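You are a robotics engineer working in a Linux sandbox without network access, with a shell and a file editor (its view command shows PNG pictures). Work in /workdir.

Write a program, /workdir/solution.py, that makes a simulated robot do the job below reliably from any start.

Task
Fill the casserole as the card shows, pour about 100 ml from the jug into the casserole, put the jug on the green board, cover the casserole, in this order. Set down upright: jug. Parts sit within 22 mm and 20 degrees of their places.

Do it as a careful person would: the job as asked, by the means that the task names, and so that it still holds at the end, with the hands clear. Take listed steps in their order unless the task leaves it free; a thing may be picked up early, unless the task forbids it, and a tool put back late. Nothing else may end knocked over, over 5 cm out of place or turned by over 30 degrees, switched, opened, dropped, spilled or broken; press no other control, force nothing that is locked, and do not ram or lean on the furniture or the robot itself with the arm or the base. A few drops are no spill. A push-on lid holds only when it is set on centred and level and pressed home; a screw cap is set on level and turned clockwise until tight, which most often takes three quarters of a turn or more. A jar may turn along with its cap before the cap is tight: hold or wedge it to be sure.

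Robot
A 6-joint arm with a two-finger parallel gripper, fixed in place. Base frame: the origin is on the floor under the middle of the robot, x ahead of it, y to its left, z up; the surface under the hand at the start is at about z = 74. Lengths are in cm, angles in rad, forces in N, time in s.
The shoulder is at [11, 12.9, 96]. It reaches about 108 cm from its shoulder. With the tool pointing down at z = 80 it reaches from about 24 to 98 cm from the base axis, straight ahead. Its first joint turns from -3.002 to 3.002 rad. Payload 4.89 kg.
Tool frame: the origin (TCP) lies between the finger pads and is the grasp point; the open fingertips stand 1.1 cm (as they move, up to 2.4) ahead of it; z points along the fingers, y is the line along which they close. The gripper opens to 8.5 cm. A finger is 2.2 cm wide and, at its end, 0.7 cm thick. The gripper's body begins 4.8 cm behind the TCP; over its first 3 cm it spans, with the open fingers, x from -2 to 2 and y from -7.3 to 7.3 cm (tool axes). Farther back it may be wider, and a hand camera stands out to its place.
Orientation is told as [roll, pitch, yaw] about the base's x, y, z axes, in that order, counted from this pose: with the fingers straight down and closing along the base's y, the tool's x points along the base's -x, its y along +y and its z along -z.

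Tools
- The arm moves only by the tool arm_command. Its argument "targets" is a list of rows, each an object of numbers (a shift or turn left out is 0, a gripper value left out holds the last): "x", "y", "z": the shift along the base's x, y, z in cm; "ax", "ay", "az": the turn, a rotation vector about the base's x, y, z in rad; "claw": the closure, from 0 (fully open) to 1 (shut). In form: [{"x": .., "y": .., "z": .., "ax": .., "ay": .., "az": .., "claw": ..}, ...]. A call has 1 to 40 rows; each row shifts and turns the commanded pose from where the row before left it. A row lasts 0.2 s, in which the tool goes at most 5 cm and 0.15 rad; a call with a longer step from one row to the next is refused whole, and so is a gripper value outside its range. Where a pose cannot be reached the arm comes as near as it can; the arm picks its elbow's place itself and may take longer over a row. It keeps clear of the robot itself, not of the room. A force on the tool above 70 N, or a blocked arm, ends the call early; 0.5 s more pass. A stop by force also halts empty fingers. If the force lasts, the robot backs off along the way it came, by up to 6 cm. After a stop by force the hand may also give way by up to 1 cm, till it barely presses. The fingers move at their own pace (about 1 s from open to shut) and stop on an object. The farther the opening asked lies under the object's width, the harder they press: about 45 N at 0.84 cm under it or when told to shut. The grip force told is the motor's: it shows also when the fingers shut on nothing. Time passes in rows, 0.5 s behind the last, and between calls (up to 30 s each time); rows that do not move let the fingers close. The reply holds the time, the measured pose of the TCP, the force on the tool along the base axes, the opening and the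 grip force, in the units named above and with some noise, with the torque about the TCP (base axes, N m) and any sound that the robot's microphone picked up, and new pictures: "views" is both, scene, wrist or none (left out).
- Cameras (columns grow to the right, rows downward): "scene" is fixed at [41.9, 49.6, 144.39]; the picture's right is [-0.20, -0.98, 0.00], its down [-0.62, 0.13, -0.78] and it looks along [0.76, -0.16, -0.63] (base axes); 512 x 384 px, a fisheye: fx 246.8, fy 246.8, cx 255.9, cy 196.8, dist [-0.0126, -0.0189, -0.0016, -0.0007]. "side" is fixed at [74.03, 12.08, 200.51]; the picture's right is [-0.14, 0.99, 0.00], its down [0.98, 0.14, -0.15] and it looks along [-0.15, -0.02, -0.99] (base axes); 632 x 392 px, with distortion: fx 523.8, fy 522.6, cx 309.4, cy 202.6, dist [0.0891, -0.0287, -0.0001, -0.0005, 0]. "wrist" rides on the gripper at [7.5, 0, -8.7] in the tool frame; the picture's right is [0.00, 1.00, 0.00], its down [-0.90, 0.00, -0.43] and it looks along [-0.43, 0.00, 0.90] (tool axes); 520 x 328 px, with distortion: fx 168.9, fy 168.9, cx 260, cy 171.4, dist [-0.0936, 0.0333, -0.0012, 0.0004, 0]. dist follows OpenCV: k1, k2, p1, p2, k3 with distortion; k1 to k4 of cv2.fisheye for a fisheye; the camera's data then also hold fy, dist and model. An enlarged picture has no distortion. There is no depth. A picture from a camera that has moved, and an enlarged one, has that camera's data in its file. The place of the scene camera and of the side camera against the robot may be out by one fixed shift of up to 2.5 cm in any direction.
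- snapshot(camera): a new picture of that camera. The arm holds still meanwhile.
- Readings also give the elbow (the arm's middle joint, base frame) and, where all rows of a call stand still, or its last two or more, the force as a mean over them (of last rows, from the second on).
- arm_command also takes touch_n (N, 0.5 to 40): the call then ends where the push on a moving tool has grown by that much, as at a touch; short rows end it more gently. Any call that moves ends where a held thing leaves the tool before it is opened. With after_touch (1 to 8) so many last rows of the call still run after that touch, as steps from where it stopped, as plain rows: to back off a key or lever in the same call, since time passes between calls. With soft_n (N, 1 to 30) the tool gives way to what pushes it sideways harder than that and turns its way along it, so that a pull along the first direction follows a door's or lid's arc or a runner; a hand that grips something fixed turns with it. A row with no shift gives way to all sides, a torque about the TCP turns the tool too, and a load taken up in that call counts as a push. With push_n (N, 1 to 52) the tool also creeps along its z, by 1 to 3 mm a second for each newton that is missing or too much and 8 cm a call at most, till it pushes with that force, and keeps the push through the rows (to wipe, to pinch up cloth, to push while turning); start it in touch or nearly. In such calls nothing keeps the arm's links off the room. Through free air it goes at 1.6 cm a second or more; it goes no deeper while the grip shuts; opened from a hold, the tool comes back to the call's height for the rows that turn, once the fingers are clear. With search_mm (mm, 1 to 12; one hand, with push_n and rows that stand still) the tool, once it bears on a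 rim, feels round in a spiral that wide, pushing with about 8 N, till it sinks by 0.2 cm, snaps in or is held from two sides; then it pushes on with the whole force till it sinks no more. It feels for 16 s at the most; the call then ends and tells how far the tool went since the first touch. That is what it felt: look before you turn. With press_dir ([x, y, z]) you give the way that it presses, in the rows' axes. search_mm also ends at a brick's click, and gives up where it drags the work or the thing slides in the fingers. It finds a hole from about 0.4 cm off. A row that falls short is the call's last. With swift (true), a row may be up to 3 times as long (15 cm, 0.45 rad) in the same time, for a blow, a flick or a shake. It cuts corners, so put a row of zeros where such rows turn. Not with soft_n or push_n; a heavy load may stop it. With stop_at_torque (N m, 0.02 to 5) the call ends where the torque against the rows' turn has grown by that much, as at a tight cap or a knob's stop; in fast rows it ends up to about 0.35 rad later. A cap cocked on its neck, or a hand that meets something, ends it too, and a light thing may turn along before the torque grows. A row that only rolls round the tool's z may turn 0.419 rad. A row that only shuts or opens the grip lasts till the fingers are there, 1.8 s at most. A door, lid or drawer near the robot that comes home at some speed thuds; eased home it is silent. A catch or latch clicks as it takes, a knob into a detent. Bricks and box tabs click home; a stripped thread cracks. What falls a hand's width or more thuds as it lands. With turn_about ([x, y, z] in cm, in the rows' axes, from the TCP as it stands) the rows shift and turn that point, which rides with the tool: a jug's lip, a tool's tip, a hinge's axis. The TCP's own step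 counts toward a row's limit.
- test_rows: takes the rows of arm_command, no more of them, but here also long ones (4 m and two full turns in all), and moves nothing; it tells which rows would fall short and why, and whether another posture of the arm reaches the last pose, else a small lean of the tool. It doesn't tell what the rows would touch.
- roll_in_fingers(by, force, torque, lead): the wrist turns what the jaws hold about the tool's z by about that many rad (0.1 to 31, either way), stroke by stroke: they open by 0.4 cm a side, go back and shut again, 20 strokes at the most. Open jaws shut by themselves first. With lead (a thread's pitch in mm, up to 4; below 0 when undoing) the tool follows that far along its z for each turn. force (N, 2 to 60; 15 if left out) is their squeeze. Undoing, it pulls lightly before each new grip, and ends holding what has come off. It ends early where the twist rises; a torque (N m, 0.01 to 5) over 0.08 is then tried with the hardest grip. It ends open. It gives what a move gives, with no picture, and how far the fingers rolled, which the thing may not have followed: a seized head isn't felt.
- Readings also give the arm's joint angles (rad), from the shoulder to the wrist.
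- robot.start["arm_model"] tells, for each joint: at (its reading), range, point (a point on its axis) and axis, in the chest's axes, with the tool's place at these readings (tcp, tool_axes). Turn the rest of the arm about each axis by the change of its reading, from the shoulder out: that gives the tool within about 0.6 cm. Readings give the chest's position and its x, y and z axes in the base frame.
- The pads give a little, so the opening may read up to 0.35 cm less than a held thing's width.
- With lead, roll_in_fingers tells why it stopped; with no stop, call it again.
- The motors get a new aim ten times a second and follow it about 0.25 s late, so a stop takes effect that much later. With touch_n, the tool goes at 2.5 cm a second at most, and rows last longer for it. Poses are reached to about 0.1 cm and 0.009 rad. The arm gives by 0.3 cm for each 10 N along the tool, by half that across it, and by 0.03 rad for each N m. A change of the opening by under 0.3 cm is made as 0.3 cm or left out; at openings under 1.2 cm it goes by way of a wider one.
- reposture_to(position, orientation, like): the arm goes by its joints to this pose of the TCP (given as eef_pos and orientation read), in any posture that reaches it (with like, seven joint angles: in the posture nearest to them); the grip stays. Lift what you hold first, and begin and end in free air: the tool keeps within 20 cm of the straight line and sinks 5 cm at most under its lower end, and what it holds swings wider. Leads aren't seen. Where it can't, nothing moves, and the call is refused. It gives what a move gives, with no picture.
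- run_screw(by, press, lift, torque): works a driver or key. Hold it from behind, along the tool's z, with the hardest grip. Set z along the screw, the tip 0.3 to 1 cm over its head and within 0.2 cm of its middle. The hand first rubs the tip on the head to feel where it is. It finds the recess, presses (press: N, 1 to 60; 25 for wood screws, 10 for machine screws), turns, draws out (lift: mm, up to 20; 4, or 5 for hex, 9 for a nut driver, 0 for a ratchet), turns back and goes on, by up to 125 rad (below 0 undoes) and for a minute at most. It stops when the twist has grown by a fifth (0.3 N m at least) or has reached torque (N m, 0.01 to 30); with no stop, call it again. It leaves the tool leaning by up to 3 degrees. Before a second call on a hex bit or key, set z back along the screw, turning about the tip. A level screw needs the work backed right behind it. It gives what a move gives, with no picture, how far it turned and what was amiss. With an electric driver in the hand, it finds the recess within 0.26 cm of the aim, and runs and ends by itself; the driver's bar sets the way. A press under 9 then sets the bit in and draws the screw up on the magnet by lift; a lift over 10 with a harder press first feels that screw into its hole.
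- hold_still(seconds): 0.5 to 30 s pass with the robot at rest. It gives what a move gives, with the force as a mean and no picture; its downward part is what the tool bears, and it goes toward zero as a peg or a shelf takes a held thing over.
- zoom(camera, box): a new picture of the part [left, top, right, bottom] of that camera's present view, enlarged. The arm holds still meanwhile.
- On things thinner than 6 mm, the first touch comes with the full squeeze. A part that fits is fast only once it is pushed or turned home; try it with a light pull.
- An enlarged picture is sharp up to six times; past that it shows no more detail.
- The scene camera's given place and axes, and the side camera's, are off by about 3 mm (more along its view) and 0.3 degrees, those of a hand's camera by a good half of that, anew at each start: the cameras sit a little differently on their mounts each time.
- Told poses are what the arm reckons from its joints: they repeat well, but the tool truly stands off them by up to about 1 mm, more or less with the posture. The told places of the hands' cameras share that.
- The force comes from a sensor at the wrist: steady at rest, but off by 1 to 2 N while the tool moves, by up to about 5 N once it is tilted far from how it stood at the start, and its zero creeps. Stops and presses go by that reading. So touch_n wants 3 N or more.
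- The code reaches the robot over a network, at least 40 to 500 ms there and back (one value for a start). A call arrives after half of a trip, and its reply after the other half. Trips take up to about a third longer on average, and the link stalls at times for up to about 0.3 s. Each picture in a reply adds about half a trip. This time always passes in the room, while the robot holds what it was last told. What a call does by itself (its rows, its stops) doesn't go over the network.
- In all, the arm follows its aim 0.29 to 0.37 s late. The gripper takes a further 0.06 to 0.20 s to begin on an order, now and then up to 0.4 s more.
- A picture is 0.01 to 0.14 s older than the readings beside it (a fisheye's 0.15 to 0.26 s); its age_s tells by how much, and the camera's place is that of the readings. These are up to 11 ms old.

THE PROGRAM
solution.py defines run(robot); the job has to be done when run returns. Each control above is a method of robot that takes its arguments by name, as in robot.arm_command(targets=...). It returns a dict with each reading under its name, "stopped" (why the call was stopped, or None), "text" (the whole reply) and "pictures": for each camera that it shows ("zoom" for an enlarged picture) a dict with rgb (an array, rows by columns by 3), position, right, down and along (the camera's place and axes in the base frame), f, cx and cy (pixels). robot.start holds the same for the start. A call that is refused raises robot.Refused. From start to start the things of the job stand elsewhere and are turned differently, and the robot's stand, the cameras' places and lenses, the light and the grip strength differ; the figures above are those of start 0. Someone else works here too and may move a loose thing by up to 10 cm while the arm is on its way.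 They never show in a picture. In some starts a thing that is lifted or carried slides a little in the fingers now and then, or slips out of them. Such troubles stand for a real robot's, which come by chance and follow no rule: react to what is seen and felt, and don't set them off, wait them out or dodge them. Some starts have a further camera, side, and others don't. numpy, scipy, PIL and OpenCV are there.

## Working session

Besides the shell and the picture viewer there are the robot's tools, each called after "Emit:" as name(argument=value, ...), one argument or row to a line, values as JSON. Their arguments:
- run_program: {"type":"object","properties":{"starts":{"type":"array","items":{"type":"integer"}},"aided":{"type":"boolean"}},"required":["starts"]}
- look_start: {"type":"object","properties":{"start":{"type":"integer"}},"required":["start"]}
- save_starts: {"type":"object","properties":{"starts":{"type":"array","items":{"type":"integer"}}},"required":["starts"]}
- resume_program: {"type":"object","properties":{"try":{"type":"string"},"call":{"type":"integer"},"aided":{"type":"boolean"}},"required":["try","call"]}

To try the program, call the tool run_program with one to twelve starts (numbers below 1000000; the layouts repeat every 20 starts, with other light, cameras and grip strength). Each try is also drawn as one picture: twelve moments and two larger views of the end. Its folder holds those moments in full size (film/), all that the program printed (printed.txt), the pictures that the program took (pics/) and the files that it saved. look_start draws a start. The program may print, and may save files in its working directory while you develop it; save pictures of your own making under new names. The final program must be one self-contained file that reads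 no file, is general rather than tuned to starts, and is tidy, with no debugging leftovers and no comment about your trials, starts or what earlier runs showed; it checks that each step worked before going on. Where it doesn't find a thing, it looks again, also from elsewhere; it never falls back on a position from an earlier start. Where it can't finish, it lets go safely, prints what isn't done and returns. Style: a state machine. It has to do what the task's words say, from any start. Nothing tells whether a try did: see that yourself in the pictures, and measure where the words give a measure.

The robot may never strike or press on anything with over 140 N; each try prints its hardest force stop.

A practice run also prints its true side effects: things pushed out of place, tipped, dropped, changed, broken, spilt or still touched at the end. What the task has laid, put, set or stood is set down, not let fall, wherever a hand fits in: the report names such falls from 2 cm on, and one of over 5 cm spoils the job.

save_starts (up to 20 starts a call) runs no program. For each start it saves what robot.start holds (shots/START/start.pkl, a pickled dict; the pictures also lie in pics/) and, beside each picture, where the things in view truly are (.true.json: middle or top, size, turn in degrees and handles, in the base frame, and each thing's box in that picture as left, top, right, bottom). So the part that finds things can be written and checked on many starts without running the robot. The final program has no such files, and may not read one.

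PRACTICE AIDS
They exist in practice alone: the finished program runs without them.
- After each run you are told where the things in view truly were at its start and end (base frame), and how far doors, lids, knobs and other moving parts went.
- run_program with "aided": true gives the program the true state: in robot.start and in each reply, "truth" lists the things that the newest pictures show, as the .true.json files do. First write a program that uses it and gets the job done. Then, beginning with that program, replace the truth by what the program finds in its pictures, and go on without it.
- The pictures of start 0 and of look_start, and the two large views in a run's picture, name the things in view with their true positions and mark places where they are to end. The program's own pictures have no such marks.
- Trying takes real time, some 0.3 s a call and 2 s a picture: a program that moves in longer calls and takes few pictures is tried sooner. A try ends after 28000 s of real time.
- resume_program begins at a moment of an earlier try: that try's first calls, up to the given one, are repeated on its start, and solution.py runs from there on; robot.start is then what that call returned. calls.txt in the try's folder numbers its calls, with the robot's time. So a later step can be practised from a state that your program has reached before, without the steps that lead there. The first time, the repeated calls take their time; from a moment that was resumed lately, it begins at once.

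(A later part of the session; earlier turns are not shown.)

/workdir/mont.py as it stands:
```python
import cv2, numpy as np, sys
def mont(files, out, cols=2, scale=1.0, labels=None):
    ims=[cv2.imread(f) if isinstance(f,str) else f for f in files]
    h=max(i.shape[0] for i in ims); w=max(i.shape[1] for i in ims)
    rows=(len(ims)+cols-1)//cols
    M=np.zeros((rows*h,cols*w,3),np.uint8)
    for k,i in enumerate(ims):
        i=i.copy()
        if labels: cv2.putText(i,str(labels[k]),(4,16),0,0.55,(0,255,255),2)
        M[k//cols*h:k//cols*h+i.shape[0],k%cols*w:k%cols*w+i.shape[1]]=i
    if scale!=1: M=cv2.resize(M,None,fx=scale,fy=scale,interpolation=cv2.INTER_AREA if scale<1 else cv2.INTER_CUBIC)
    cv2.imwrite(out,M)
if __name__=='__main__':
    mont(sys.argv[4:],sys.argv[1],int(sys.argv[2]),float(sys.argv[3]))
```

```bash
cd /workdir && cat src/b_vision.py
```

```text
# ---------------------------------------------------------------- pictures

def pixels(camera, points):
    """Where points of the room appear in a camera's picture; far outside it if they are not ahead of it."""
    offset = np.asarray(points, float) - camera['position']
    depth = offset @ camera['along']
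    ahead = np.maximum(depth, 1e-3)
    x, y = offset @ camera['right'] / ahead, offset @ camera['down'] / ahead
    if camera.get('dist') is not None:
        k1, k2, p1, p2, k3 = camera['dist']
        square = x * x + y * y
        bounded = np.minimum(square, 4.5)
        gain = 1 + k1 * bounded + k2 * bounded ** 2 + k3 * bounded ** 3
        x, y = (x * gain + 2 * p1 * x * y + p2 * (square + 2 * x * x),
                y * gain + 2 * p2 * x * y + p1 * (square + 2 * y * y))
    found = np.stack([camera['cx'] + camera['f'] * x, camera['cy'] + camera.get('fy', camera['f']) * y], -1)
    return np.where(depth[..., None] > 1e-3, np.clip(found, -1e4, 1e4), -1e4)


def neutral_grey(rgb):
    """The commonest nearly neutral colour of a picture."""
    colours = cv2.GaussianBlur(rgb, (0, 0), 2)[::3, ::3].reshape(-1, 3) + 4.0
    colours = colours[colours.min(1) > 0.5 * np.median(colours)]
    tint = np.log(colours[:, [0, 2]] / colours[:, [1]])
    centre = np.zeros(2)
    for reach in (0.3, 0.2, 0.12, 0.08):
        near = np.linalg.norm(tint - centre, axis=1) < reach
        if near.any():
            centre, grey = np.median(tint[near], 0), np.median(colours[near], 0)
        elif reach == 0.3:
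            return np.median(colours, 0)
    return grey


def table_grey(view, pot, otherwise):
    """The colour of the bare table on the robot's side of the casserole."""
    plan = Plan(view, pot.xy, pot.z, 26, 0.5)
    bare = plan.seen & (plan.apart(pot.xy) > 19) & (plan.apart((0, 0)) < np.hypot(*pot.xy) + 5)
    bare &= np.hypot(plan.colour[..., 0], plan.colour[..., 1]) < 0.15
    return np.median(plan.draw(view.camera['rgb'])[bare], 0) + 4.0 if bare.sum() > 100 else otherwise


class View:
    """A picture of the hand's camera, as red/green, blue/green and brightness against the table's grey (logs)."""

    def __init__(self, picture, grey, position, axes, width):
        self.camera, self.likenesses = picture, {}
        self.eye = np.asarray(picture['position'], float)
        logs = np.log((cv2.GaussianBlur(picture['rgb'].astype(np.float32), (0, 0), 0.9) + 4) / np.float32(grey))
        self.colour = np.dstack([logs[..., 0] - logs[..., 1], logs[..., 2] - logs[..., 1], logs.mean(2)])
        self.free = np.ones(logs.shape[:2], np.float32)
        corners = np.array(list(itertools.product((-1.05, 1.05), repeat=3)))
        finger = np.vstack([ball[:3] + ball[3] * corners for ball in finger_balls(width) if ball[2] > -6.5])
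        pad = finger[finger[:, 2] > fingertip(width) - 4]
        links = np.vstack([finger[finger[:, 2] < fingertip(width) - 3], [[2, 1, -6.3], [2, 7, -6.3]]])
        for part in (pad, pad * [1, -1, 1], links, links * [1, -1, 1], circle((0, 0), -6.3, 3.3)):
            outline = pixels(picture, part @ axes.T + position)
            cv2.fillConvexPoly(self.free, cv2.convexHull(np.round(outline).astype(np.int32)), 0)

    def read(self, image, places):
        """An image's values at a table of pixel places, and which of these are neither hidden nor outside."""
        places = places.astype(np.float32)
        values = cv2.remap(image, places, None, cv2.INTER_LINEAR, borderMode=cv2.BORDER_REPLICATE)
        return values, cv2.remap(self.free, places, None, cv2.INTER_LINEAR) > 0.99

    def probe(self, image, points):
        """An image's values where a table of points of the room appears."""
        return self.read(image, pixels(self.camera, points))

    def likeness(self, colour):
        """How much each pixel has a colour."""
        if colour not in self.likenesses:
            red, blue, shade = cv2.split(cv2.GaussianBlur(self.colour, (0, 0), 0.8))
            off, chroma = wrap(np.degrees(np.arctan2(blue, red)) - colour.hue, 360), np.hypot(red, blue)
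            vivid = chroma * np.exp(shade)
            margins = [chroma / colour.chroma * 3 - 2, (vivid - colour.vivid[0]) / 0.08, (colour.vivid[1] - vivid) / 0.08]
            self.likenesses[colour] = np.float32(np.exp(-(off / colour.spread) ** 4) * np.clip(np.min(margins, 0), 0, 1))
        return self.likenesses[colour]


class Plan:
    """A view redrawn as a map of a level plane."""

    def __init__(self, view, xy, z, half, step):
        self.view, self.step = view, step
        span = np.arange(-half, half + step / 2, step)
        x, y = np.meshgrid(xy[0] + span, xy[1] + span)
        self.points = np.dstack([x, y, np.full_like(x, z)])
        self.places = pixels(view.camera, self.points)
        self.colour, self.seen = view.read(view.colour, self.places)

    def draw(self, image):
        return self.view.read(image, self.places)[0]

    def mean(self, image, kernel, least=0.6):
        """The mean of a map under a kernel at every place; NaN where too little of the kernel is seen."""
        kernel = np.float32(kernel) / np.sum(kernel)
        seen = self.seen.astype(np.float32)
        share = cv2.filter2D(seen, -1, kernel, borderType=cv2.BORDER_CONSTANT)
        total = cv2.filter2D(np.float32(image) * seen, -1, kernel, borderType=cv2.BORDER_CONSTANT)
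        return np.where(share > least, total / np.maximum(share, 1e-3), np.nan)

    def band(self, image, inner, outer, least=0.6):
        count = int(outer / self.step) + 1
        radius = np.hypot(*np.mgrid[-count:count + 1, -count:count + 1]) * self.step
        return self.mean(image, (radius >= inner) & (radius <= outer), least)

    def apart(self, xy):
        return np.hypot(self.points[..., 0] - xy[0], self.points[..., 1] - xy[1])

    def peaks(self, score, least, gap, most):
        """The best places of a score as (xy, score, cell), best first."""
        score, found = np.nan_to_num(score, nan=-9.0), []
        while len(found) < most and score.max() > least:
            cell = np.unravel_index(score.argmax(), score.shape)
            found.append((self.points[cell][:2], float(score[cell]), cell))
            score = np.where(self.apart(self.points[cell]) < gap, -9.0, score)
        return found


def stations(points, *others):
    """Evenly spaced places round the hull of points in a picture, and the matching places of moved copies."""
    hull = cv2.convexHull(points.astype(np.float32), returnPoints=False).ravel()
    hull = np.r_[hull, hull[0]]
    run = np.r_[0, np.cumsum(np.linalg.norm(np.diff(points[hull], axis=0), axis=1))]
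    marks = (np.arange(72) + 0.5) / 72 * run[-1]
    return [np.c_[np.interp(marks, run, copy[hull, 0]), np.interp(marks, run, copy[hull, 1])] for copy in (points, *others)]


def fit_outline(view, shape, start, spans, inside=None, strong=0.3):
    """Fit the outlines of the convex bodies shape(parameters) to a picture's edges.

    inside is an image that is high within the outlines. Gives the parameters and the share of the outlines found.
    """
    best, spans = np.array(start, float), np.array(spans, float)
    grid = np.array(list(itertools.product(*[np.linspace(-1, 1, 9) if span else [0] for span in spans])))
    support = 0.0
    for shrink in (1, 0.4, 0.15, 0.05):
        bodies = [pixels(view.camera, body) for body in shape(best)]
        nudged = [[pixels(view.camera, body) for body in shape(best + nudge)] for nudge in np.diag(spans * 0.01)]
        places, normals, rates = [], [], []
        for index, body in enumerate(bodies):
            along = stations(body, *[other[index] for other in nudged])
            tangent = np.roll(along[0], -1, 0) - np.roll(along[0], 1, 0)
            normal = tangent[:, ::-1] * [1, -1] / (np.linalg.norm(tangent, axis=1, keepdims=True) + 1e-9)
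            places.append(along[0])
            normals.append(normal)
            rates.append(np.stack([((moved - along[0]) * normal).sum(1) * 100 * shrink for moved in along[1:]], 1))
        places, normals, rates = np.vstack(places), np.vstack(normals), np.vstack(rates)
        reach = int(min(np.abs(rates).sum(1).max(), 150)) + 8
        lines = places[:, None] + normals[:, None] * np.arange(-reach, reach + 1)[None, :, None]
        colour, seen = view.read(view.colour, lines)
        seen = cv2.erode(seen.astype(np.uint8), np.ones((1, 5), np.uint8)) > 0
        edge = np.linalg.norm(gaussian_filter1d(colour, 1.2, axis=1, order=1), axis=2) * 5 / strong
        edge = np.tanh(edge)
        if inside is not None:
            falls = -gaussian_filter1d(view.read(inside, lines)[0], 1.5, axis=1, order=1) * 5
            edge = 0.6 * edge + 0.6 * np.clip(falls, -1, 1)
        used = seen[:, reach]
        if used.mean() < 0.3:
            return best, 0.0
        edge = np.where(seen, edge, np.median(edge[seen]))
        soft = gaussian_filter1d(edge, max(np.median(np.abs(rates).max(1)) / 8, 0.5), axis=1)[used]
        shifts = np.clip(grid @ rates[used].T + reach, 0, 2 * reach - 1e-3)
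        low, rows = shifts.astype(int), np.arange(used.sum())
        part = shifts - low
        choice = np.argmax((soft[rows, low] * (1 - part) + soft[rows, low + 1] * part).mean(1))
        best = best + grid[choice] * spans * shrink
        on = np.clip(np.round(shifts[choice]).astype(int), 1, 2 * reach - 1)
        support = np.mean(np.max([edge[used][rows, on + k] for k in (-1, 0, 1)], axis=0) > 0.4)
    return best, float(support)


def contrast(view, image, body):
    """How much higher an image is within a convex body's outline than round it; zero if much of it is hidden."""
    outline = stations(pixels(view.camera, body))[0]
    scales = np.array([0.35, 0.65, 0.82, 0.92, 1.1, 1.2])[:, None, None]
    values, seen = view.read(image, outline.mean(0) + (outline - outline.mean(0)) * scales)
    if seen[:4].mean() < 0.7:
        return 0.0
    return float(max(values[:4][seen[:4]].mean() - (values[4:] * seen[4:]).mean(), 0))


# ---------------------------------------------------------------- finding the things

def spot_pot(view, table):
    """Likely places of the casserole: a warm disc with neutral surroundings."""
    plan = Plan(view, view.eye, table + POT_HEIGHT, 90, 0.5)
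    warm = plan.draw(view.likeness(WARM))
    score = plan.band(warm, 0, POT_INNER) - plan.band(warm, POT_OUTER + 0.5, POT_OUTER + 3, 0.5)
    return [xy for xy, _, _ in plan.peaks(score, 0.55, 15, 2)]


def fit_pot(view, xy, table, reach=1.5, rise=0.0):
    """The casserole's place from its rim and its turn (either way round) from its handles."""
    def rim(p):
        return [circle(p, p[2] + POT_HEIGHT, POT_INNER), circle(p, p[2] + POT_HEIGHT, POT_OUTER)]

    found, quality = fit_outline(view, rim, [xy[0], xy[1], table], [reach, reach, rise], strong=0.25)
    yaws = np.radians(np.arange(0, 180, 0.5))
    bar = np.array([(16.7, y) for y in np.linspace(-2.8, 2.8, 8)]
                   + [(x, side * (4.15 - 0.12 * (x - 13.5))) for x in np.linspace(13.5, 15.8, 5) for side in (1, -1)])
    outward = np.array([(1, 0)] * 8 + [(0, 1), (0, -1)] * 5)
    shade = []
    for shift in (0, 1, -1):
        spots = (bar + shift * outward) @ [1, 1j]
        spots = np.r_[spots, -spots][None] * np.exp(1j * yaws)[:, None]
        points = np.dstack([spots.real, spots.imag, np.full(spots.shape, POT_HEIGHT - 1.3)]) + found
        shade.append(view.probe(view.colour[..., 2], points))
    seen = shade[0][1] & shade[1][1] & shade[2][1]
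    stands_out = np.clip(shade[0][0] - np.maximum(shade[1][0], shade[2][0]), -0.1, 0.5) * seen
    score = gaussian_filter1d(stands_out.sum(1) / np.maximum(seen.sum(1), 18), 3, mode='wrap')
    yaw = yaws[score.argmax()] if score.max() > 0.08 else None
    return Spot(found[:2], found[2], yaw, quality)


def track_pot(view, pot):
    """The casserole near where it was, from as much of its rim as shows; None if it does not."""
    shifts = sorted(itertools.product(np.arange(-12, 13, 4), repeat=2), key=np.linalg.norm)
    best = None
    for shift in shifts[:37]:
        seen = fit_pot(view, pot.xy + shift, pot.z, 2.5)
        inner, shown = view.probe(view.likeness(WARM), circle(seen.xy, pot.z + POT_HEIGHT, POT_INNER - 1.2)[None])
        quality = seen.quality * min(2 * (inner * shown).sum() / max(shown.sum(), 1), 1)
        if quality > (best.quality if best else 0.55):
            best = pot._replace(xy=seen.xy, quality=quality)
        if best and best.quality > 0.8:
            break
    return best


def find_card(view, pot):
    """The middle of the card's lower edge and the direction in which it is read, looked for behind the casserole."""
    def rise(inner, outer):
        (within, seen), (beyond, seen_too) = view.probe(view.colour[..., 2], inner), view.probe(view.colour[..., 2], outer)
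        at_rim = inner + (view.eye - inner) * ((pot.z + POT_HEIGHT - inner[..., 2:]) / (view.eye[2] - inner[..., 2:]))
        seen &= seen_too & (np.linalg.norm(at_rim[..., :2] - pot.xy, axis=-1) > POT_OUTER + 1)
        return (np.clip(within - beyond, -0.1, 0.25) * seen).sum(1) / np.maximum(seen.sum(1), 0.3 * seen.shape[1])

    centre, best = at(pot.xy, pot.z + 0.2), (0.06, None, None)
    gaps, span = np.arange(POT_OUTER, 36, 0.25)[:, None, None], np.arange(-26, 26.1, 0.5)[None, :, None]
    for yaw in pot.yaw + np.pi / 2 + np.radians(np.arange(-30, 31)):
        edge = centre + gaps * heading(yaw) + span * heading(yaw + np.pi / 2)
        score = rise(edge + 0.5 * heading(yaw), edge - 0.5 * heading(yaw))
        if score.max() > best[0]:
            best = (score.max(), centre + gaps[score.argmax(), 0] * heading(yaw), yaw)
    if best[1] is None:
        return None
    _, middle, yaw = best
    left, corners = heading(yaw + np.pi / 2), card_corners(middle, centre[2], yaw)
    slope = np.linspace(0.02, 0.2, 12)[None, :, None] * (corners[3] - corners[0])
    shifts = np.arange(-22, 22.1, 0.25)[:, None, None]
    score = np.min([rise(corner + slope + (shifts - 0.5 * side) * left, corner + slope + (shifts + 0.5 * side) * left)
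                    for corner, side in ((corners[0], 1), (corners[1], -1))], 0)
    return Spot((middle + shifts[score.argmax(), 0] * left)[:2], pot.z, yaw, min(score.max() / 0.12, 1.0))


def find_board(view, table):
    """The green board; its quality tells how much of it is in view."""
    plan = Plan(view, view.eye, table + BOARD_TOP, 90, 0.3)
    green = (plan.draw(view.likeness(GREEN)) > 0.5) & plan.seen
    green = cv2.morphologyEx(green.astype(np.uint8), cv2.MORPH_OPEN, np.ones((2, 2), np.uint8))
    green = cv2.morphologyEx(green, cv2.MORPH_CLOSE, np.ones((5, 5), np.uint8))
    best = None
    for contour in cv2.findContours(green, cv2.RETR_EXTERNAL, cv2.CHAIN_APPROX_SIMPLE)[0]:
        centre, size, degrees = cv2.minAreaRect(contour)
        ratio = np.sort(size)[::-1] * plan.step / BOARD_SIZE
        filled = cv2.contourArea(cv2.convexHull(contour)) * plan.step ** 2 / np.prod(BOARD_SIZE)
        quality = min(filled, 1) - np.abs(ratio - 1).sum() / 2
        if quality > (0.25 if best is None else best.quality):
            yaw = np.radians(degrees + (90 if size[0] < size[1] else 0))
            best = Spot(plan.points[0, 0, :2] + np.array(centre) * plan.step, table + BOARD_TOP, yaw, quality)
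    return best


def fit_piece(view, kind, xy, z, yaw, reach=0.8):
    """The pose of an upright piece near a guess; its quality joins the outline's and the colour's agreement."""
    like = view.likeness(kind.colour)
    swing = 0.45 if kind.oriented else 0.0
    found = [xy[0], xy[1], yaw]
    for spans in ([reach, reach, swing], [0.2, 0.2, swing / 3]):
        found, support = fit_outline(view, lambda p: [piece_points(kind, p, z, p[2])], found, spans, like)
    quality = contrast(view, like, piece_points(kind, found, z, found[2])) * (1 + support) / 2
    return Piece(kind, found[:2], z, found[2], quality)


def find_pieces(view, xy, half, ground, kinds=KINDS):
    """The pieces within a distance of a place, best first; ground(kind, xy) tells how high they stand."""
    found = []
    for kind in kinds:
        plan = Plan(view, xy, ground(kind, xy) + height(kind) / 2, half + 7, 0.2)
        drawn = plan.draw(view.likeness(kind.colour))
        count = int((kind.half[0] + 2) / plan.step)
        cells = np.dstack(np.mgrid[-count:count + 1, -count:count + 1][::-1]) * plan.step
        yaws = np.radians(np.arange(0, 180, 15)) if kind.half[0] > 1.5 * kind.half[1] else [0.0]
        scores = []
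        for yaw in yaws:
            local = np.abs(cells @ turn(yaw * UP)[:2, :2])
            within, gap, around = [((local / (np.array(kind.half) + grow)) ** kind.square).sum(2) < 1
                                   for grow in (-0.2, 0.5, 1.3)]
            scores.append(np.nan_to_num(plan.mean(drawn, within) - plan.mean(drawn, around & ~gap, 0.4)))
        score = np.where(plan.apart(xy) < half, np.max(scores, 0), 0)
        for place, _, cell in plan.peaks(score, 0.25, 1.2 * kind.half[0] + 0.5, 9):
            turns = np.radians([0, 45, 90, 135]) if kind is POTATO else [yaws[np.argmax([s[cell] for s in scores])]]
            found += [fit_piece(view, kind, place, ground(kind, place), yaw) for yaw in turns]
    kept = []
    for piece in sorted(found, key=lambda piece: -piece.quality):
        rivals = [other for other in kept if abs(other.z - piece.z) < 1.5]
        if piece.quality > 0.4 and all(piece_gap(other, at(piece.xy, other.z)) > 0.5 for other in rivals):
            kept.append(piece)
    return kept


def spot_lid(view, table):
    """Likely places of the lid: a darker disc within a lighter ring, with a dark knob."""
    plan = Plan(view, view.eye, table + LID_RING, 90, 0.3)
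    shade = np.clip(plan.colour[..., 2], -0.7, 0.4)
    ring_step = plan.band(shade, LID_INNER + 0.1, LID_OUTER - 0.2) - plan.band(shade, LID_INNER - 1.3, LID_INNER - 0.2)
    tinted = plan.band(np.hypot(plan.colour[..., 0], plan.colour[..., 1]), 0, LID_OUTER)
    found = []
    for xy, _, _ in plan.peaks(np.where(tinted < 0.16, ring_step, 0), 0.07, 8, 4):
        rings = np.stack([circle(xy, table + KNOB_TOP - 0.7, radius, 16) for radius in (0.8, 6.0)])
        values, _ = view.probe(view.colour[..., 2], rings)
        if np.median(values[1]) - np.median(values[0]) > 0.2:
            found.append(xy)
    return found


def fit_lid(view, xy, z, reach=1.5):
    """The place of the lid, whose skirt stands at height z, from its ring and its knob."""
    def lid(p):
        knob = np.vstack([circle(p, z + KNOB_UNDER, KNOB_RADIUS), circle(p, z + KNOB_TOP - 0.2, KNOB_RADIUS)])
        return [circle(p, z + LID_RING, LID_INNER), circle(p, z + LID_RING - 0.1, LID_OUTER), knob]

    found, quality = fit_outline(view, lid, xy, [reach, reach], strong=0.2)
    return Spot(found, z, 0.0, quality)


def spot_jug(view, table, taken):
    """Likely places of the jug: a small dark patch on the bare table, away from the (xy, radius) that are taken."""
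    plan = Plan(view, view.eye, table + JUG_HEIGHT / 2, 70, 0.3)
    shade = np.clip(plan.colour[..., 2], -1.5, 0.1)
    around = plan.band(np.abs(plan.colour[..., 2]), 5.5, 8)
    score = -plan.band(shade, 0, JUG_BORE - 0.4) - 1.5 * around
    score[plan.band(np.hypot(plan.colour[..., 0], plan.colour[..., 1]), 0, 5) > 0.25] = np.nan
    for xy, radius in taken:
        score[plan.apart(xy) < radius] = np.nan
    return [xy for xy, _, _ in plan.peaks(score, 0.25, 8, 3)]


def fit_wine(view, xy, table, reach=1.5):
    """The place of the jug from the dark body of its wine, seen from any side."""
    def wine(p):
        return [np.vstack([circle(p, z, JUG_BORE) for z in (table + JUG_FLOOR, p[2])])]

    dark = np.clip(-view.colour[..., 2] / 1.2, 0, 1)
    best = Spot(xy, table, None, 0.0)
    for level in (2.0, 4.5, 7.0):
        found, support = fit_outline(view, wine, [xy[0], xy[1], table + level], [reach, reach, 1.4], dark, strong=0.8)
        quality = support * min(2.5 * contrast(view, dark, wine(found)[0]), 1)
        if quality > best.quality:
            best = Spot(found[:2], table, None, quality)
    return best


def fit_jug(view, xy, table, reach=1.2):
    """The jug from above: its place from the wine and the rim, and the direction of its handle."""
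    dark = np.clip(-view.colour[..., 2] / 1.2, 0, 1)
    found, quality = fit_outline(view, lambda p: [circle(p, p[2], JUG_BORE)], [xy[0], xy[1], table + 6.5],
                                 [reach, reach, 2.5], dark, strong=0.8)
    yaws = np.radians(np.arange(360))

    def shade(spots, z):
        spots = np.asarray(spots)[None] * np.exp(1j * yaws)[:, None]
        points = np.dstack([spots.real, spots.imag, np.zeros(spots.shape)]) + at(found, table + z)
        return view.probe(view.colour[..., 2], points)[0]

    bar = np.linspace(3.5, JUG_HANDLE - 0.4, 16)
    within = np.mean([shade(bar + 1j * y, 7.5) for y in (-0.35, -0.3, 0.3, 0.35)], 0)
    beside = np.minimum(*[np.mean([shade(bar + 1j * side * y, 7.5) for y in (0.65, 0.8)], 0) for side in (1, -1)])
    handle = np.clip(beside - within, -0.05, 0.3).mean(1)
    tip = np.linspace(-0.3, 0.3, 7)
    spout = np.clip(shade(1j * (JUG_SPOUT + 0.3) + tip, JUG_HEIGHT) - shade(1j * (JUG_SPOUT - 0.2) + tip, JUG_HEIGHT),
                    -0.05, 0.15).mean(1)
    score = gaussian_filter1d(handle + 0.5 * spout, 1.5, mode='wrap')
    clear = score.max() - np.max(np.roll(score, -score.argmax())[25:-25]) > 0.025
    return Spot(found[:2], table, yaws[score.argmax()], quality if clear else 0.0)



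def wine_level(view, xy, z, slack):
    """From the side: the height of the jug's foot, which is within slack of z, and the wine's volume (None if unclear)."""
    heights = z + np.arange(-slack - 1, JUG_HEIGHT + 1, 0.04)
    sides = bearing(view.eye[:2] - xy) + np.radians([-44, -36, -28, -20, 20, 28, 36, 44])
    walls = []
    for angles in (sides, np.pi + 2 * sides.mean() - sides):
        ring_points = np.c_[np.cos(angles), np.sin(angles), np.zeros(len(angles))] * JUG_BORE
        shade, _ = view.probe(view.colour[..., 2], at(xy, 0) + ring_points[:, None] + heights[None, :, None] * UP)
        walls.append(shade)
    near, outline = walls[0], np.where(heights < view.eye[2], walls[1], walls[0])
    steps = [np.median(gaussian_filter1d(shade, 2.5, axis=1, order=1), 0) * 6 for shade in (near, outline)]
    floor = np.where(np.abs(heights - z - JUG_FLOOR) < slack, steps[0], 0).argmin()
    darkest = np.median(near[:, floor + 5:floor + 12])
    lighter = np.median(near, 0) > darkest + 0.55
    beyond = np.cumsum(lighter & (heights > heights[floor] + 0.3)) * 0.04
    score = np.where(heights > heights[floor] + 0.1, np.minimum(steps[1], 0.8) + np.abs(steps[0]).clip(0, 0.4) - beyond, -9)
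    if steps[0][floor] > -0.15 or score.max() < 0.3:
        return z, None
    return heights[floor] - JUG_FLOOR, np.pi * JUG_BORE ** 2 * (heights[score.argmax()] - heights[floor])
```

```bash
cd /workdir && cat src/c_motion.py; cat dev/tail.py; cat dev/lib.py; cat dev/x_nofill.py
```

```text
# ---------------------------------------------------------------- the arm

class Arm:
    """The robot's controls in terms of poses and openings, with the latest readings."""

    def __init__(self, robot):
        self.robot = robot
        self.note(robot.start)
        self.opening = self.asked = self.width
        self.lens = robot.start['pictures']['wrist']
        self.mount = self.axes.T @ np.column_stack([self.lens['position'] - self.pose.xyz, self.lens['right'],
                                                    self.lens['down'], self.lens['along']])
        self.grey = neutral_grey(self.lens['rgb'])
        model = robot.start['arm_model']
        points, axes = np.array(model['point']), np.array(model['axis'])
        self.link = abs((points[6] - points[5]) @ axes[5])
        centre = points[5] + axes[5] * ((points[6] - points[5]) @ axes[5])
        self.base = points[0] + robot.start['chest position']
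        self.length = np.linalg.norm(model['tcp'] - centre)
        self.offset = (centre - points[0]) @ axes[1]
        self.stretch = sum(np.linalg.norm(np.cross(points[b] - points[a], axes[1])) for a, b in ((1, 3), (3, 4)))
        self.twist_limit = model['range'][6][1] - 0.08

    def note(self, reply):
        self.axes = Rotation.from_euler('xyz', reply['orientation']).as_matrix() @ FINGERS_DOWN
        yaw, roll, pitch = Rotation.from_matrix(self.axes @ FINGERS_DOWN).as_euler('ZXY')
        wound = reply['joint angles'][0] - reply['joint angles'][-1]
        self.pose = Pose(np.array(reply['eef_pos'], float), wound + wrap(yaw - wound), -pitch, roll)
        self.width, self.squeeze = reply['grip_width'], reply['gripper_force']
        self.force = np.array(reply['ft_force'], float)
        return reply['stopped']

    def azimuth(self, xy):
        return bearing(at(xy, 0) - self.base)

    def wrist(self, pose):
        """The wrist's three corners at a pose, and whether the arm gets there with some room to spare."""
        axes = tool_axes(pose)
        centre = pose.xyz - self.length * axes[:, 2]
        radius = max(distance(centre, self.base), self.offset)
        slew = self.azimuth(centre) - np.arcsin(self.offset / radius)
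        side = heading(slew + np.pi / 2)
        link = np.cross(axes[:, 2], side)
        bend = np.linalg.norm(link)
        corner = centre - self.link * link / max(bend, 1e-6)
        forearm = corner - self.offset * side
        twist = np.arctan2(-link @ axes[:, 1], -link @ axes[:, 0])
        twist = pose.yaw - slew + wrap(twist - pose.yaw + slew)
        reached = (22 < np.linalg.norm(forearm - self.base) < self.stretch - 0.7 and bend > 0.45
                   and abs(twist) < self.twist_limit)
        return np.array([centre, corner, forearm]), reached

    def reaches(self, *poses):
        return all(self.wrist(pose)[1] for pose in poses)

    def balls(self, pose, width, load=()):
        """The hand, the wrist and a load (balls in the tool frame) as balls in the room."""
        own = np.vstack([hand_balls(width), *load])
        return np.vstack([np.c_[own[:, :3] @ tool_axes(pose).T + pose.xyz, own[:, 3]],
                          np.c_[self.wrist(pose)[0], np.full(3, 6.0)]])

    def follow(self, poses, width=None, rest=1, **options):
        """Go through poses that lie a row apart. Tells why the arm stopped early, if it did."""
        rows, xyz, axes = [], self.pose.xyz, self.axes
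        for pose in poses:
            step = np.r_[pose.xyz - xyz, Rotation.from_matrix(tool_axes(pose) @ axes.T).as_rotvec()]
            rows.append(dict(zip(('x', 'y', 'z', 'ax', 'ay', 'az'), map(float, step))))
            xyz, axes = pose.xyz, tool_axes(pose)
        if width is not None:
            rows[0].update(self.claw(width))
        rows += [{'x': 0.0}] * rest
        for first in range(0, len(rows), 40):
            stopped = self.note(self.robot.arm_command(targets=rows[first:first + 40], **options))
            if stopped:
                return stopped
        return None

    def move(self, *poses, step=4.5, width=None, gently=False):
        """Go through free air along straight lines."""
        stopped = self.follow(path([self.pose, *poses], step, gently), width)
        if stopped or np.linalg.norm(self.pose.xyz - poses[-1].xyz) > 1.5:
            raise Disturbed(f'the arm did not get there ({stopped})')

    def feel(self, pose, step=0.2, force=3.0):
        """Go slowly towards a pose. Tells whether something was touched on the way."""
        return bool(self.follow(path([self.pose, pose], step), rest=0, touch_n=force))

    def claw(self, width):
        self.asked = float(np.clip(width, 0, self.opening))
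        return {'claw': 1 - self.asked / self.opening}

    def grip(self, width):
        self.note(self.robot.arm_command(targets=[self.claw(width), {'x': 0.0}]))

    def holds(self):
        return self.squeeze > 2 and self.width > self.asked + 0.05

    def view(self, picture):
        return View(picture, self.grey, self.pose.xyz, self.axes, self.width)

    def overview(self):
        return self.view(self.robot.snapshot(camera='wrist')['pictures']['wrist'])

    def look(self, points):
        """An enlarged view of the part of the room that the points span."""
        place, right, down, along = (self.axes @ self.mount).T
        camera = dict(self.lens, position=self.pose.xyz + place, right=right, down=down, along=along)
        spots, size = pixels(camera, points), np.array(self.lens['rgb'].shape[1::-1])
        low, high = np.clip(spots.min(0), 0, size), np.clip(spots.max(0), 0, size)
        if (high - low).min() < 10:
            return self.overview()
        half = np.maximum((high - low) / 2, size / 12)
        middle = np.clip((low + high) / 2, half, size - half)
        box = [float(edge) for edge in np.r_[middle - half, middle + half]]
        return self.view(self.robot.zoom(camera='wrist', box=box)['pictures']['zoom'])

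    def overhead(self, xy, z, back=0.0, pitch=0.0, yaw=None):
        """The pose with the camera at height z, a little back from a place and no farther out than the arm reaches."""
        outward = self.azimuth(xy)
        pose = Pose(at(xy, z), outward if yaw is None else yaw, pitch)
        pose = shifted(pose, -back * heading(pose.yaw) - tool_axes(pose) @ self.mount[:, 0])
        for _ in range(40):
            if self.reaches(pose) or distance(pose.xyz, self.base) < 50:
                break
            pose = shifted(pose, -heading(outward))
        return pose


def path(poses, step, gently=False):
    """Straight lines through poses, cut into rows; gently starts and ends each line slowly."""
    rows = []
    for first, last in zip(poses, poses[1:]):
        angle = np.linalg.norm([abs(last.yaw - first.yaw) + abs(last.roll - first.roll) / 2, last.pitch - first.pitch,
                                last.roll - first.roll])
        count = max(np.linalg.norm(last.xyz - first.xyz) / step, angle / min(0.135, 0.06 * step), 1e-3)
        count = int(np.ceil(1.6 * count + 2 * min(count, 1) if gently else count))
        parts = np.arange(1, count + 1) / count
        rows += [between(first, last, part) for part in ((1 - np.cos(np.pi * parts)) / 2 if gently else parts)]
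    return rows


# ---------------------------------------------------------------- the room

class Room:
    """Where the things were last seen, and how much room they leave."""

    def __init__(self):
        self.table = TABLE_GUESS
        self.pot = self.card = self.board = self.jug = self.lid = None
        self.loose, self.filled = [], []

    def goal(self, place):
        """A place of the recipe as the piece that is to stand there."""
        xy = self.pot.xy + (turn(self.pot.yaw * UP) @ [place.x, place.y, 0])[:2]
        return Piece(place.kind, xy, self.table + POT_FLOOR + place.rise, self.pot.yaw + place.yaw, 1.0)

    def in_pot(self, xy):
        return distance(xy, self.pot.xy) < POT_INNER

    def on_board(self, xy, margin=0.0):
        board = self.board
        return bool(board) and block_gap(at(xy, 0), board.xy, -99, 99, np.array(BOARD_SIZE) / 2, board.yaw, 0) < -margin

    def on_card(self, xy):
        ahead, aside, _ = at(xy - self.card.xy, 0) @ turn(self.card.yaw * UP)
        return ahead > 0 and abs(aside) < CARD_WIDTH / 2

    def ground(self, kind, xy):
        """The height at which a piece would stand at a place."""
        if not self.in_pot(xy):
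            return self.table + BOARD_TOP * self.on_board(xy)
        joints = [self.goal(place) for place in self.filled if place.kind is BEEF and kind is not BEEF]
        return self.table + POT_FLOOR + height(BEEF) * any(piece_gap(joint, at(xy, joint.z + 2)) < 0 for joint in joints)

    def gap(self, balls, without=None):
        """The least distance between balls and the things, leaving out the one that is being handled."""
        points, table, pot = balls[:, :3], self.table, self.pot
        gaps = [points[:, 2] - table + 1.0]
        if pot:
            radius, rise = np.linalg.norm(points[:, :2] - pot.xy, axis=1), points[:, 2] - table
            wall = POT_INNER - np.clip(1 - rise / POT_HEIGHT, 0, 1)
            handles = block_gap(points, pot.xy, table + 6.4, table + 8, (POT_HANDLE, 4.4), pot.yaw or 0.0, 1)
            gaps += [corner_gap(np.maximum(wall - radius, radius - POT_OUTER), rise - POT_HEIGHT),
                     np.maximum(handles, POT_INNER - radius)]
        if self.card:
            ahead, aside, rise = ((points - at(self.card.xy, table)) @ turn(self.card.yaw * UP)).T
            face = rise * np.sin(CARD_LEAN) - ahead * np.cos(CARD_LEAN)
            gaps.append(corner_gap(np.abs(aside) - CARD_WIDTH / 2, np.maximum(face, rise - CARD_HEIGHT)) - 0.7)
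        if self.jug and without is not self.jug:
            gaps.append(block_gap(points, self.jug.xy, table, self.jug.z + JUG_HEIGHT, (JUG_HANDLE, JUG_HANDLE)))
        if self.lid and without is not self.lid:
            gaps += [block_gap(points, self.lid.xy, self.lid.z, self.lid.z + top, (radius, radius))
                     for radius, top in ((LID_OUTER, 1.5), (9, 3.0), (KNOB_RADIUS, KNOB_TOP))]
        pieces = self.loose + [self.goal(place) for place in self.filled]
        gaps += [piece_gap(piece, points) for piece in pieces if piece is not without]
        return float((np.min(gaps, 0) - balls[:, 3]).min())


# ======== development tail
import pickle as _pk, sys as _sys, time as _time, traceback as _tb
np.set_printoptions(precision=2, suppress=True, linewidth=200)
_LOG, _S, _F = [], dict(t=0.0, truth=None, job=None, n=0), open('log.txt', 'w')
def _f(x):
    if isinstance(x, Piece): return '%s%s z%.2f y%.0f q%.2f' % (x.kind.name, np.array(x.xy), x.z, np.degrees(x.yaw), x.quality)
    if isinstance(x, Spot): return '%s z%.2f y%s q%.2f' % (np.array(x.xy), x.z, None if x.yaw is None else round(np.degrees(x.yaw)), x.quality)
    if isinstance(x, Pose): return '%s y%.0f p%.0f r%.0f' % (x.xyz, *np.degrees(x[1:]))
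    if isinstance(x, (list, tuple)): return '[' + ', '.join(map(_f, x)) + ']'
    if isinstance(x, float): return '%.2f' % x
    if isinstance(x, Kind): return x.name
    return str(x)
def _say(*a):
    print('%6.1f' % _S['t'], *[_f(x) for x in a], file=_F, flush=True)
def _wrapfn(name):
    f = globals()[name]
    def g(*a, **k):
        r = f(*a, **k)
        if _sys._getframe(1).f_code.co_name not in ('find_pieces', '<listcomp>', 'track_pot') or name == 'find_pieces': _say('    ', name, '->', r)
        return r
    globals()[name] = g
for _n in ('spot_pot fit_pot find_card find_board fit_piece find_pieces spot_lid fit_lid spot_jug fit_wine fit_jug wine_level track_pot').split():
    if _n in globals(): _wrapfn(_n)
_note, _view = Arm.note, Arm.view
def _note2(self, r):
    s = _note(self, r); _S['t'] = r['t']; _S['n'] += 1
    _say('  #', self.pose, 'w%.2f/%.2f %.1fN' % (self.width, getattr(self, 'asked', 0), self.squeeze), self.force, s or '', *[(k, r[k]) for k in r if 'sound' in k or 'hear' in k or 'micro' in k])
    return s
def _view2(self, p):
    _LOG.append(dict(pic=p, xyz=self.pose.xyz, axes=self.axes, width=self.width, grey=self.grey, state=_S.get('state'), t=_S['t'], truth=_S['truth'], by=_sys._getframe(2).f_code.co_name))
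    _say('   pic', len(_LOG) - 1, _LOG[-1]['by'])
    return _view(self, p)
Arm.note, Arm.view = _note2, _view2
class _Spy:
    def __init__(s, r): s._r = r
    def __getattr__(s, k):
        v = getattr(s._r, k)
        if k in ('zoom', 'snapshot'):
            def g(**kw):
                r = v(**kw); _S['truth'] = r.get('truth'); return r
            return g
        return v
def run(robot):
    job = Job(_Spy(robot)); state = job.decide
    if 'DEV' in globals(): state = DEV(job) or state
    try:
        while state:
            try:
                _S['state'] = state.__name__; _say('STATE', state.__name__)
                state = state()
            except Disturbed as upset:
                print('%.0f again: %s' % (_S['t'], upset)); _say('DISTURBED', upset)
                state = job.recover
    except (Unfinished, robot.Refused) as reason:
        _say('GIVEUP', reason); job.give_up(reason)
    except Exception:
        _say(_tb.format_exc()); print(_tb.format_exc()[-400:])
    finally:
        r = job.room
        _pk.dump(dict(log=_LOG, room={k: (tuple(v) if v else None) for k, v in vars(r).items() if k in ('pot', 'card', 'board', 'jug', 'lid')}, table=r.table), open('data.pkl', 'wb'))
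import sys,pickle,json,glob,time; sys.path[:0]=['/workdir']
from mont import mont
exec(''.join(open(f).read() for f in sorted(glob.glob('/workdir/src/*.py'))))
np.set_printoptions(precision=2,suppress=True,linewidth=200)
def load(f):
    c=json.load(open(f[:-4]+'.json')); c['rgb']=cv2.imread(f)[...,::-1].copy()
    for k in ('position','right','down','along'): c[k]=np.array(c[k])
    return c
AX=np.array([[0,1,0],[-.9026,0,-.4304],[-.4304,0,.9026]]).T
def mkview(p,grey,w=8.5):
    R=np.array([p['right'],p['down'],p['along']]).T@AX.T
    return View(p,grey,p['position']-R@[7.5,0,-8.8],R,w)
def tablegrey(p,xy):
    v=mkview(p,[1,1,1]); pl=Plan(v,xy,74,24,0.5); m=pl.seen&(pl.apart(xy)>19)&(pl.apart((0,0))<np.hypot(*xy))
    return np.median(pl.draw(p['rgb'])[m],0)+4.
def over(v,bodies,im=None,s=1):
    if im is None:
        im=v.camera['rgb'][...,::-1].copy(); im[v.free==0]//=2; im[v.free==0,0]=120
    for b in bodies:
        h=cv2.convexHull(np.round(pixels(v.camera,b)*16).astype(np.int32)); cv2.polylines(im,[h],True,(0,0,255),1,cv2.LINE_AA,4)
    return im
KN={'seared beef joint':BEEF,'carrot chunk':CHUNK,'potato half':POTATO,'peeled shallot':SHALLOT,'carrot round':ROUND}
def views(run):
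    d=pickle.load(open(f'/workdir/runs/{run}/data.pkl','rb'))
    return d,[View(e['pic'],e['grey'],e['xyz'],e['axes'],e['width']) for e in d['log']]
def sheet(run,idx,out='v/a.png',cols=3,scale=1):
    d=pickle.load(open(f'/workdir/runs/{run}/data.pkl','rb'))['log']
    mont([cv2.resize(d[i]['pic']['rgb'][...,::-1],None,fx=(f:=min(520/d[i]['pic']['rgb'].shape[1],400/d[i]['pic']['rgb'].shape[0])),fy=f) for i in idx],out,cols,scale,labels=['%d %s'%(i,d[i]['by']) for i in idx])
    return d
def DEV(job):
    job.missing=lambda: []
    job.look_into_casserole=lambda: None
```

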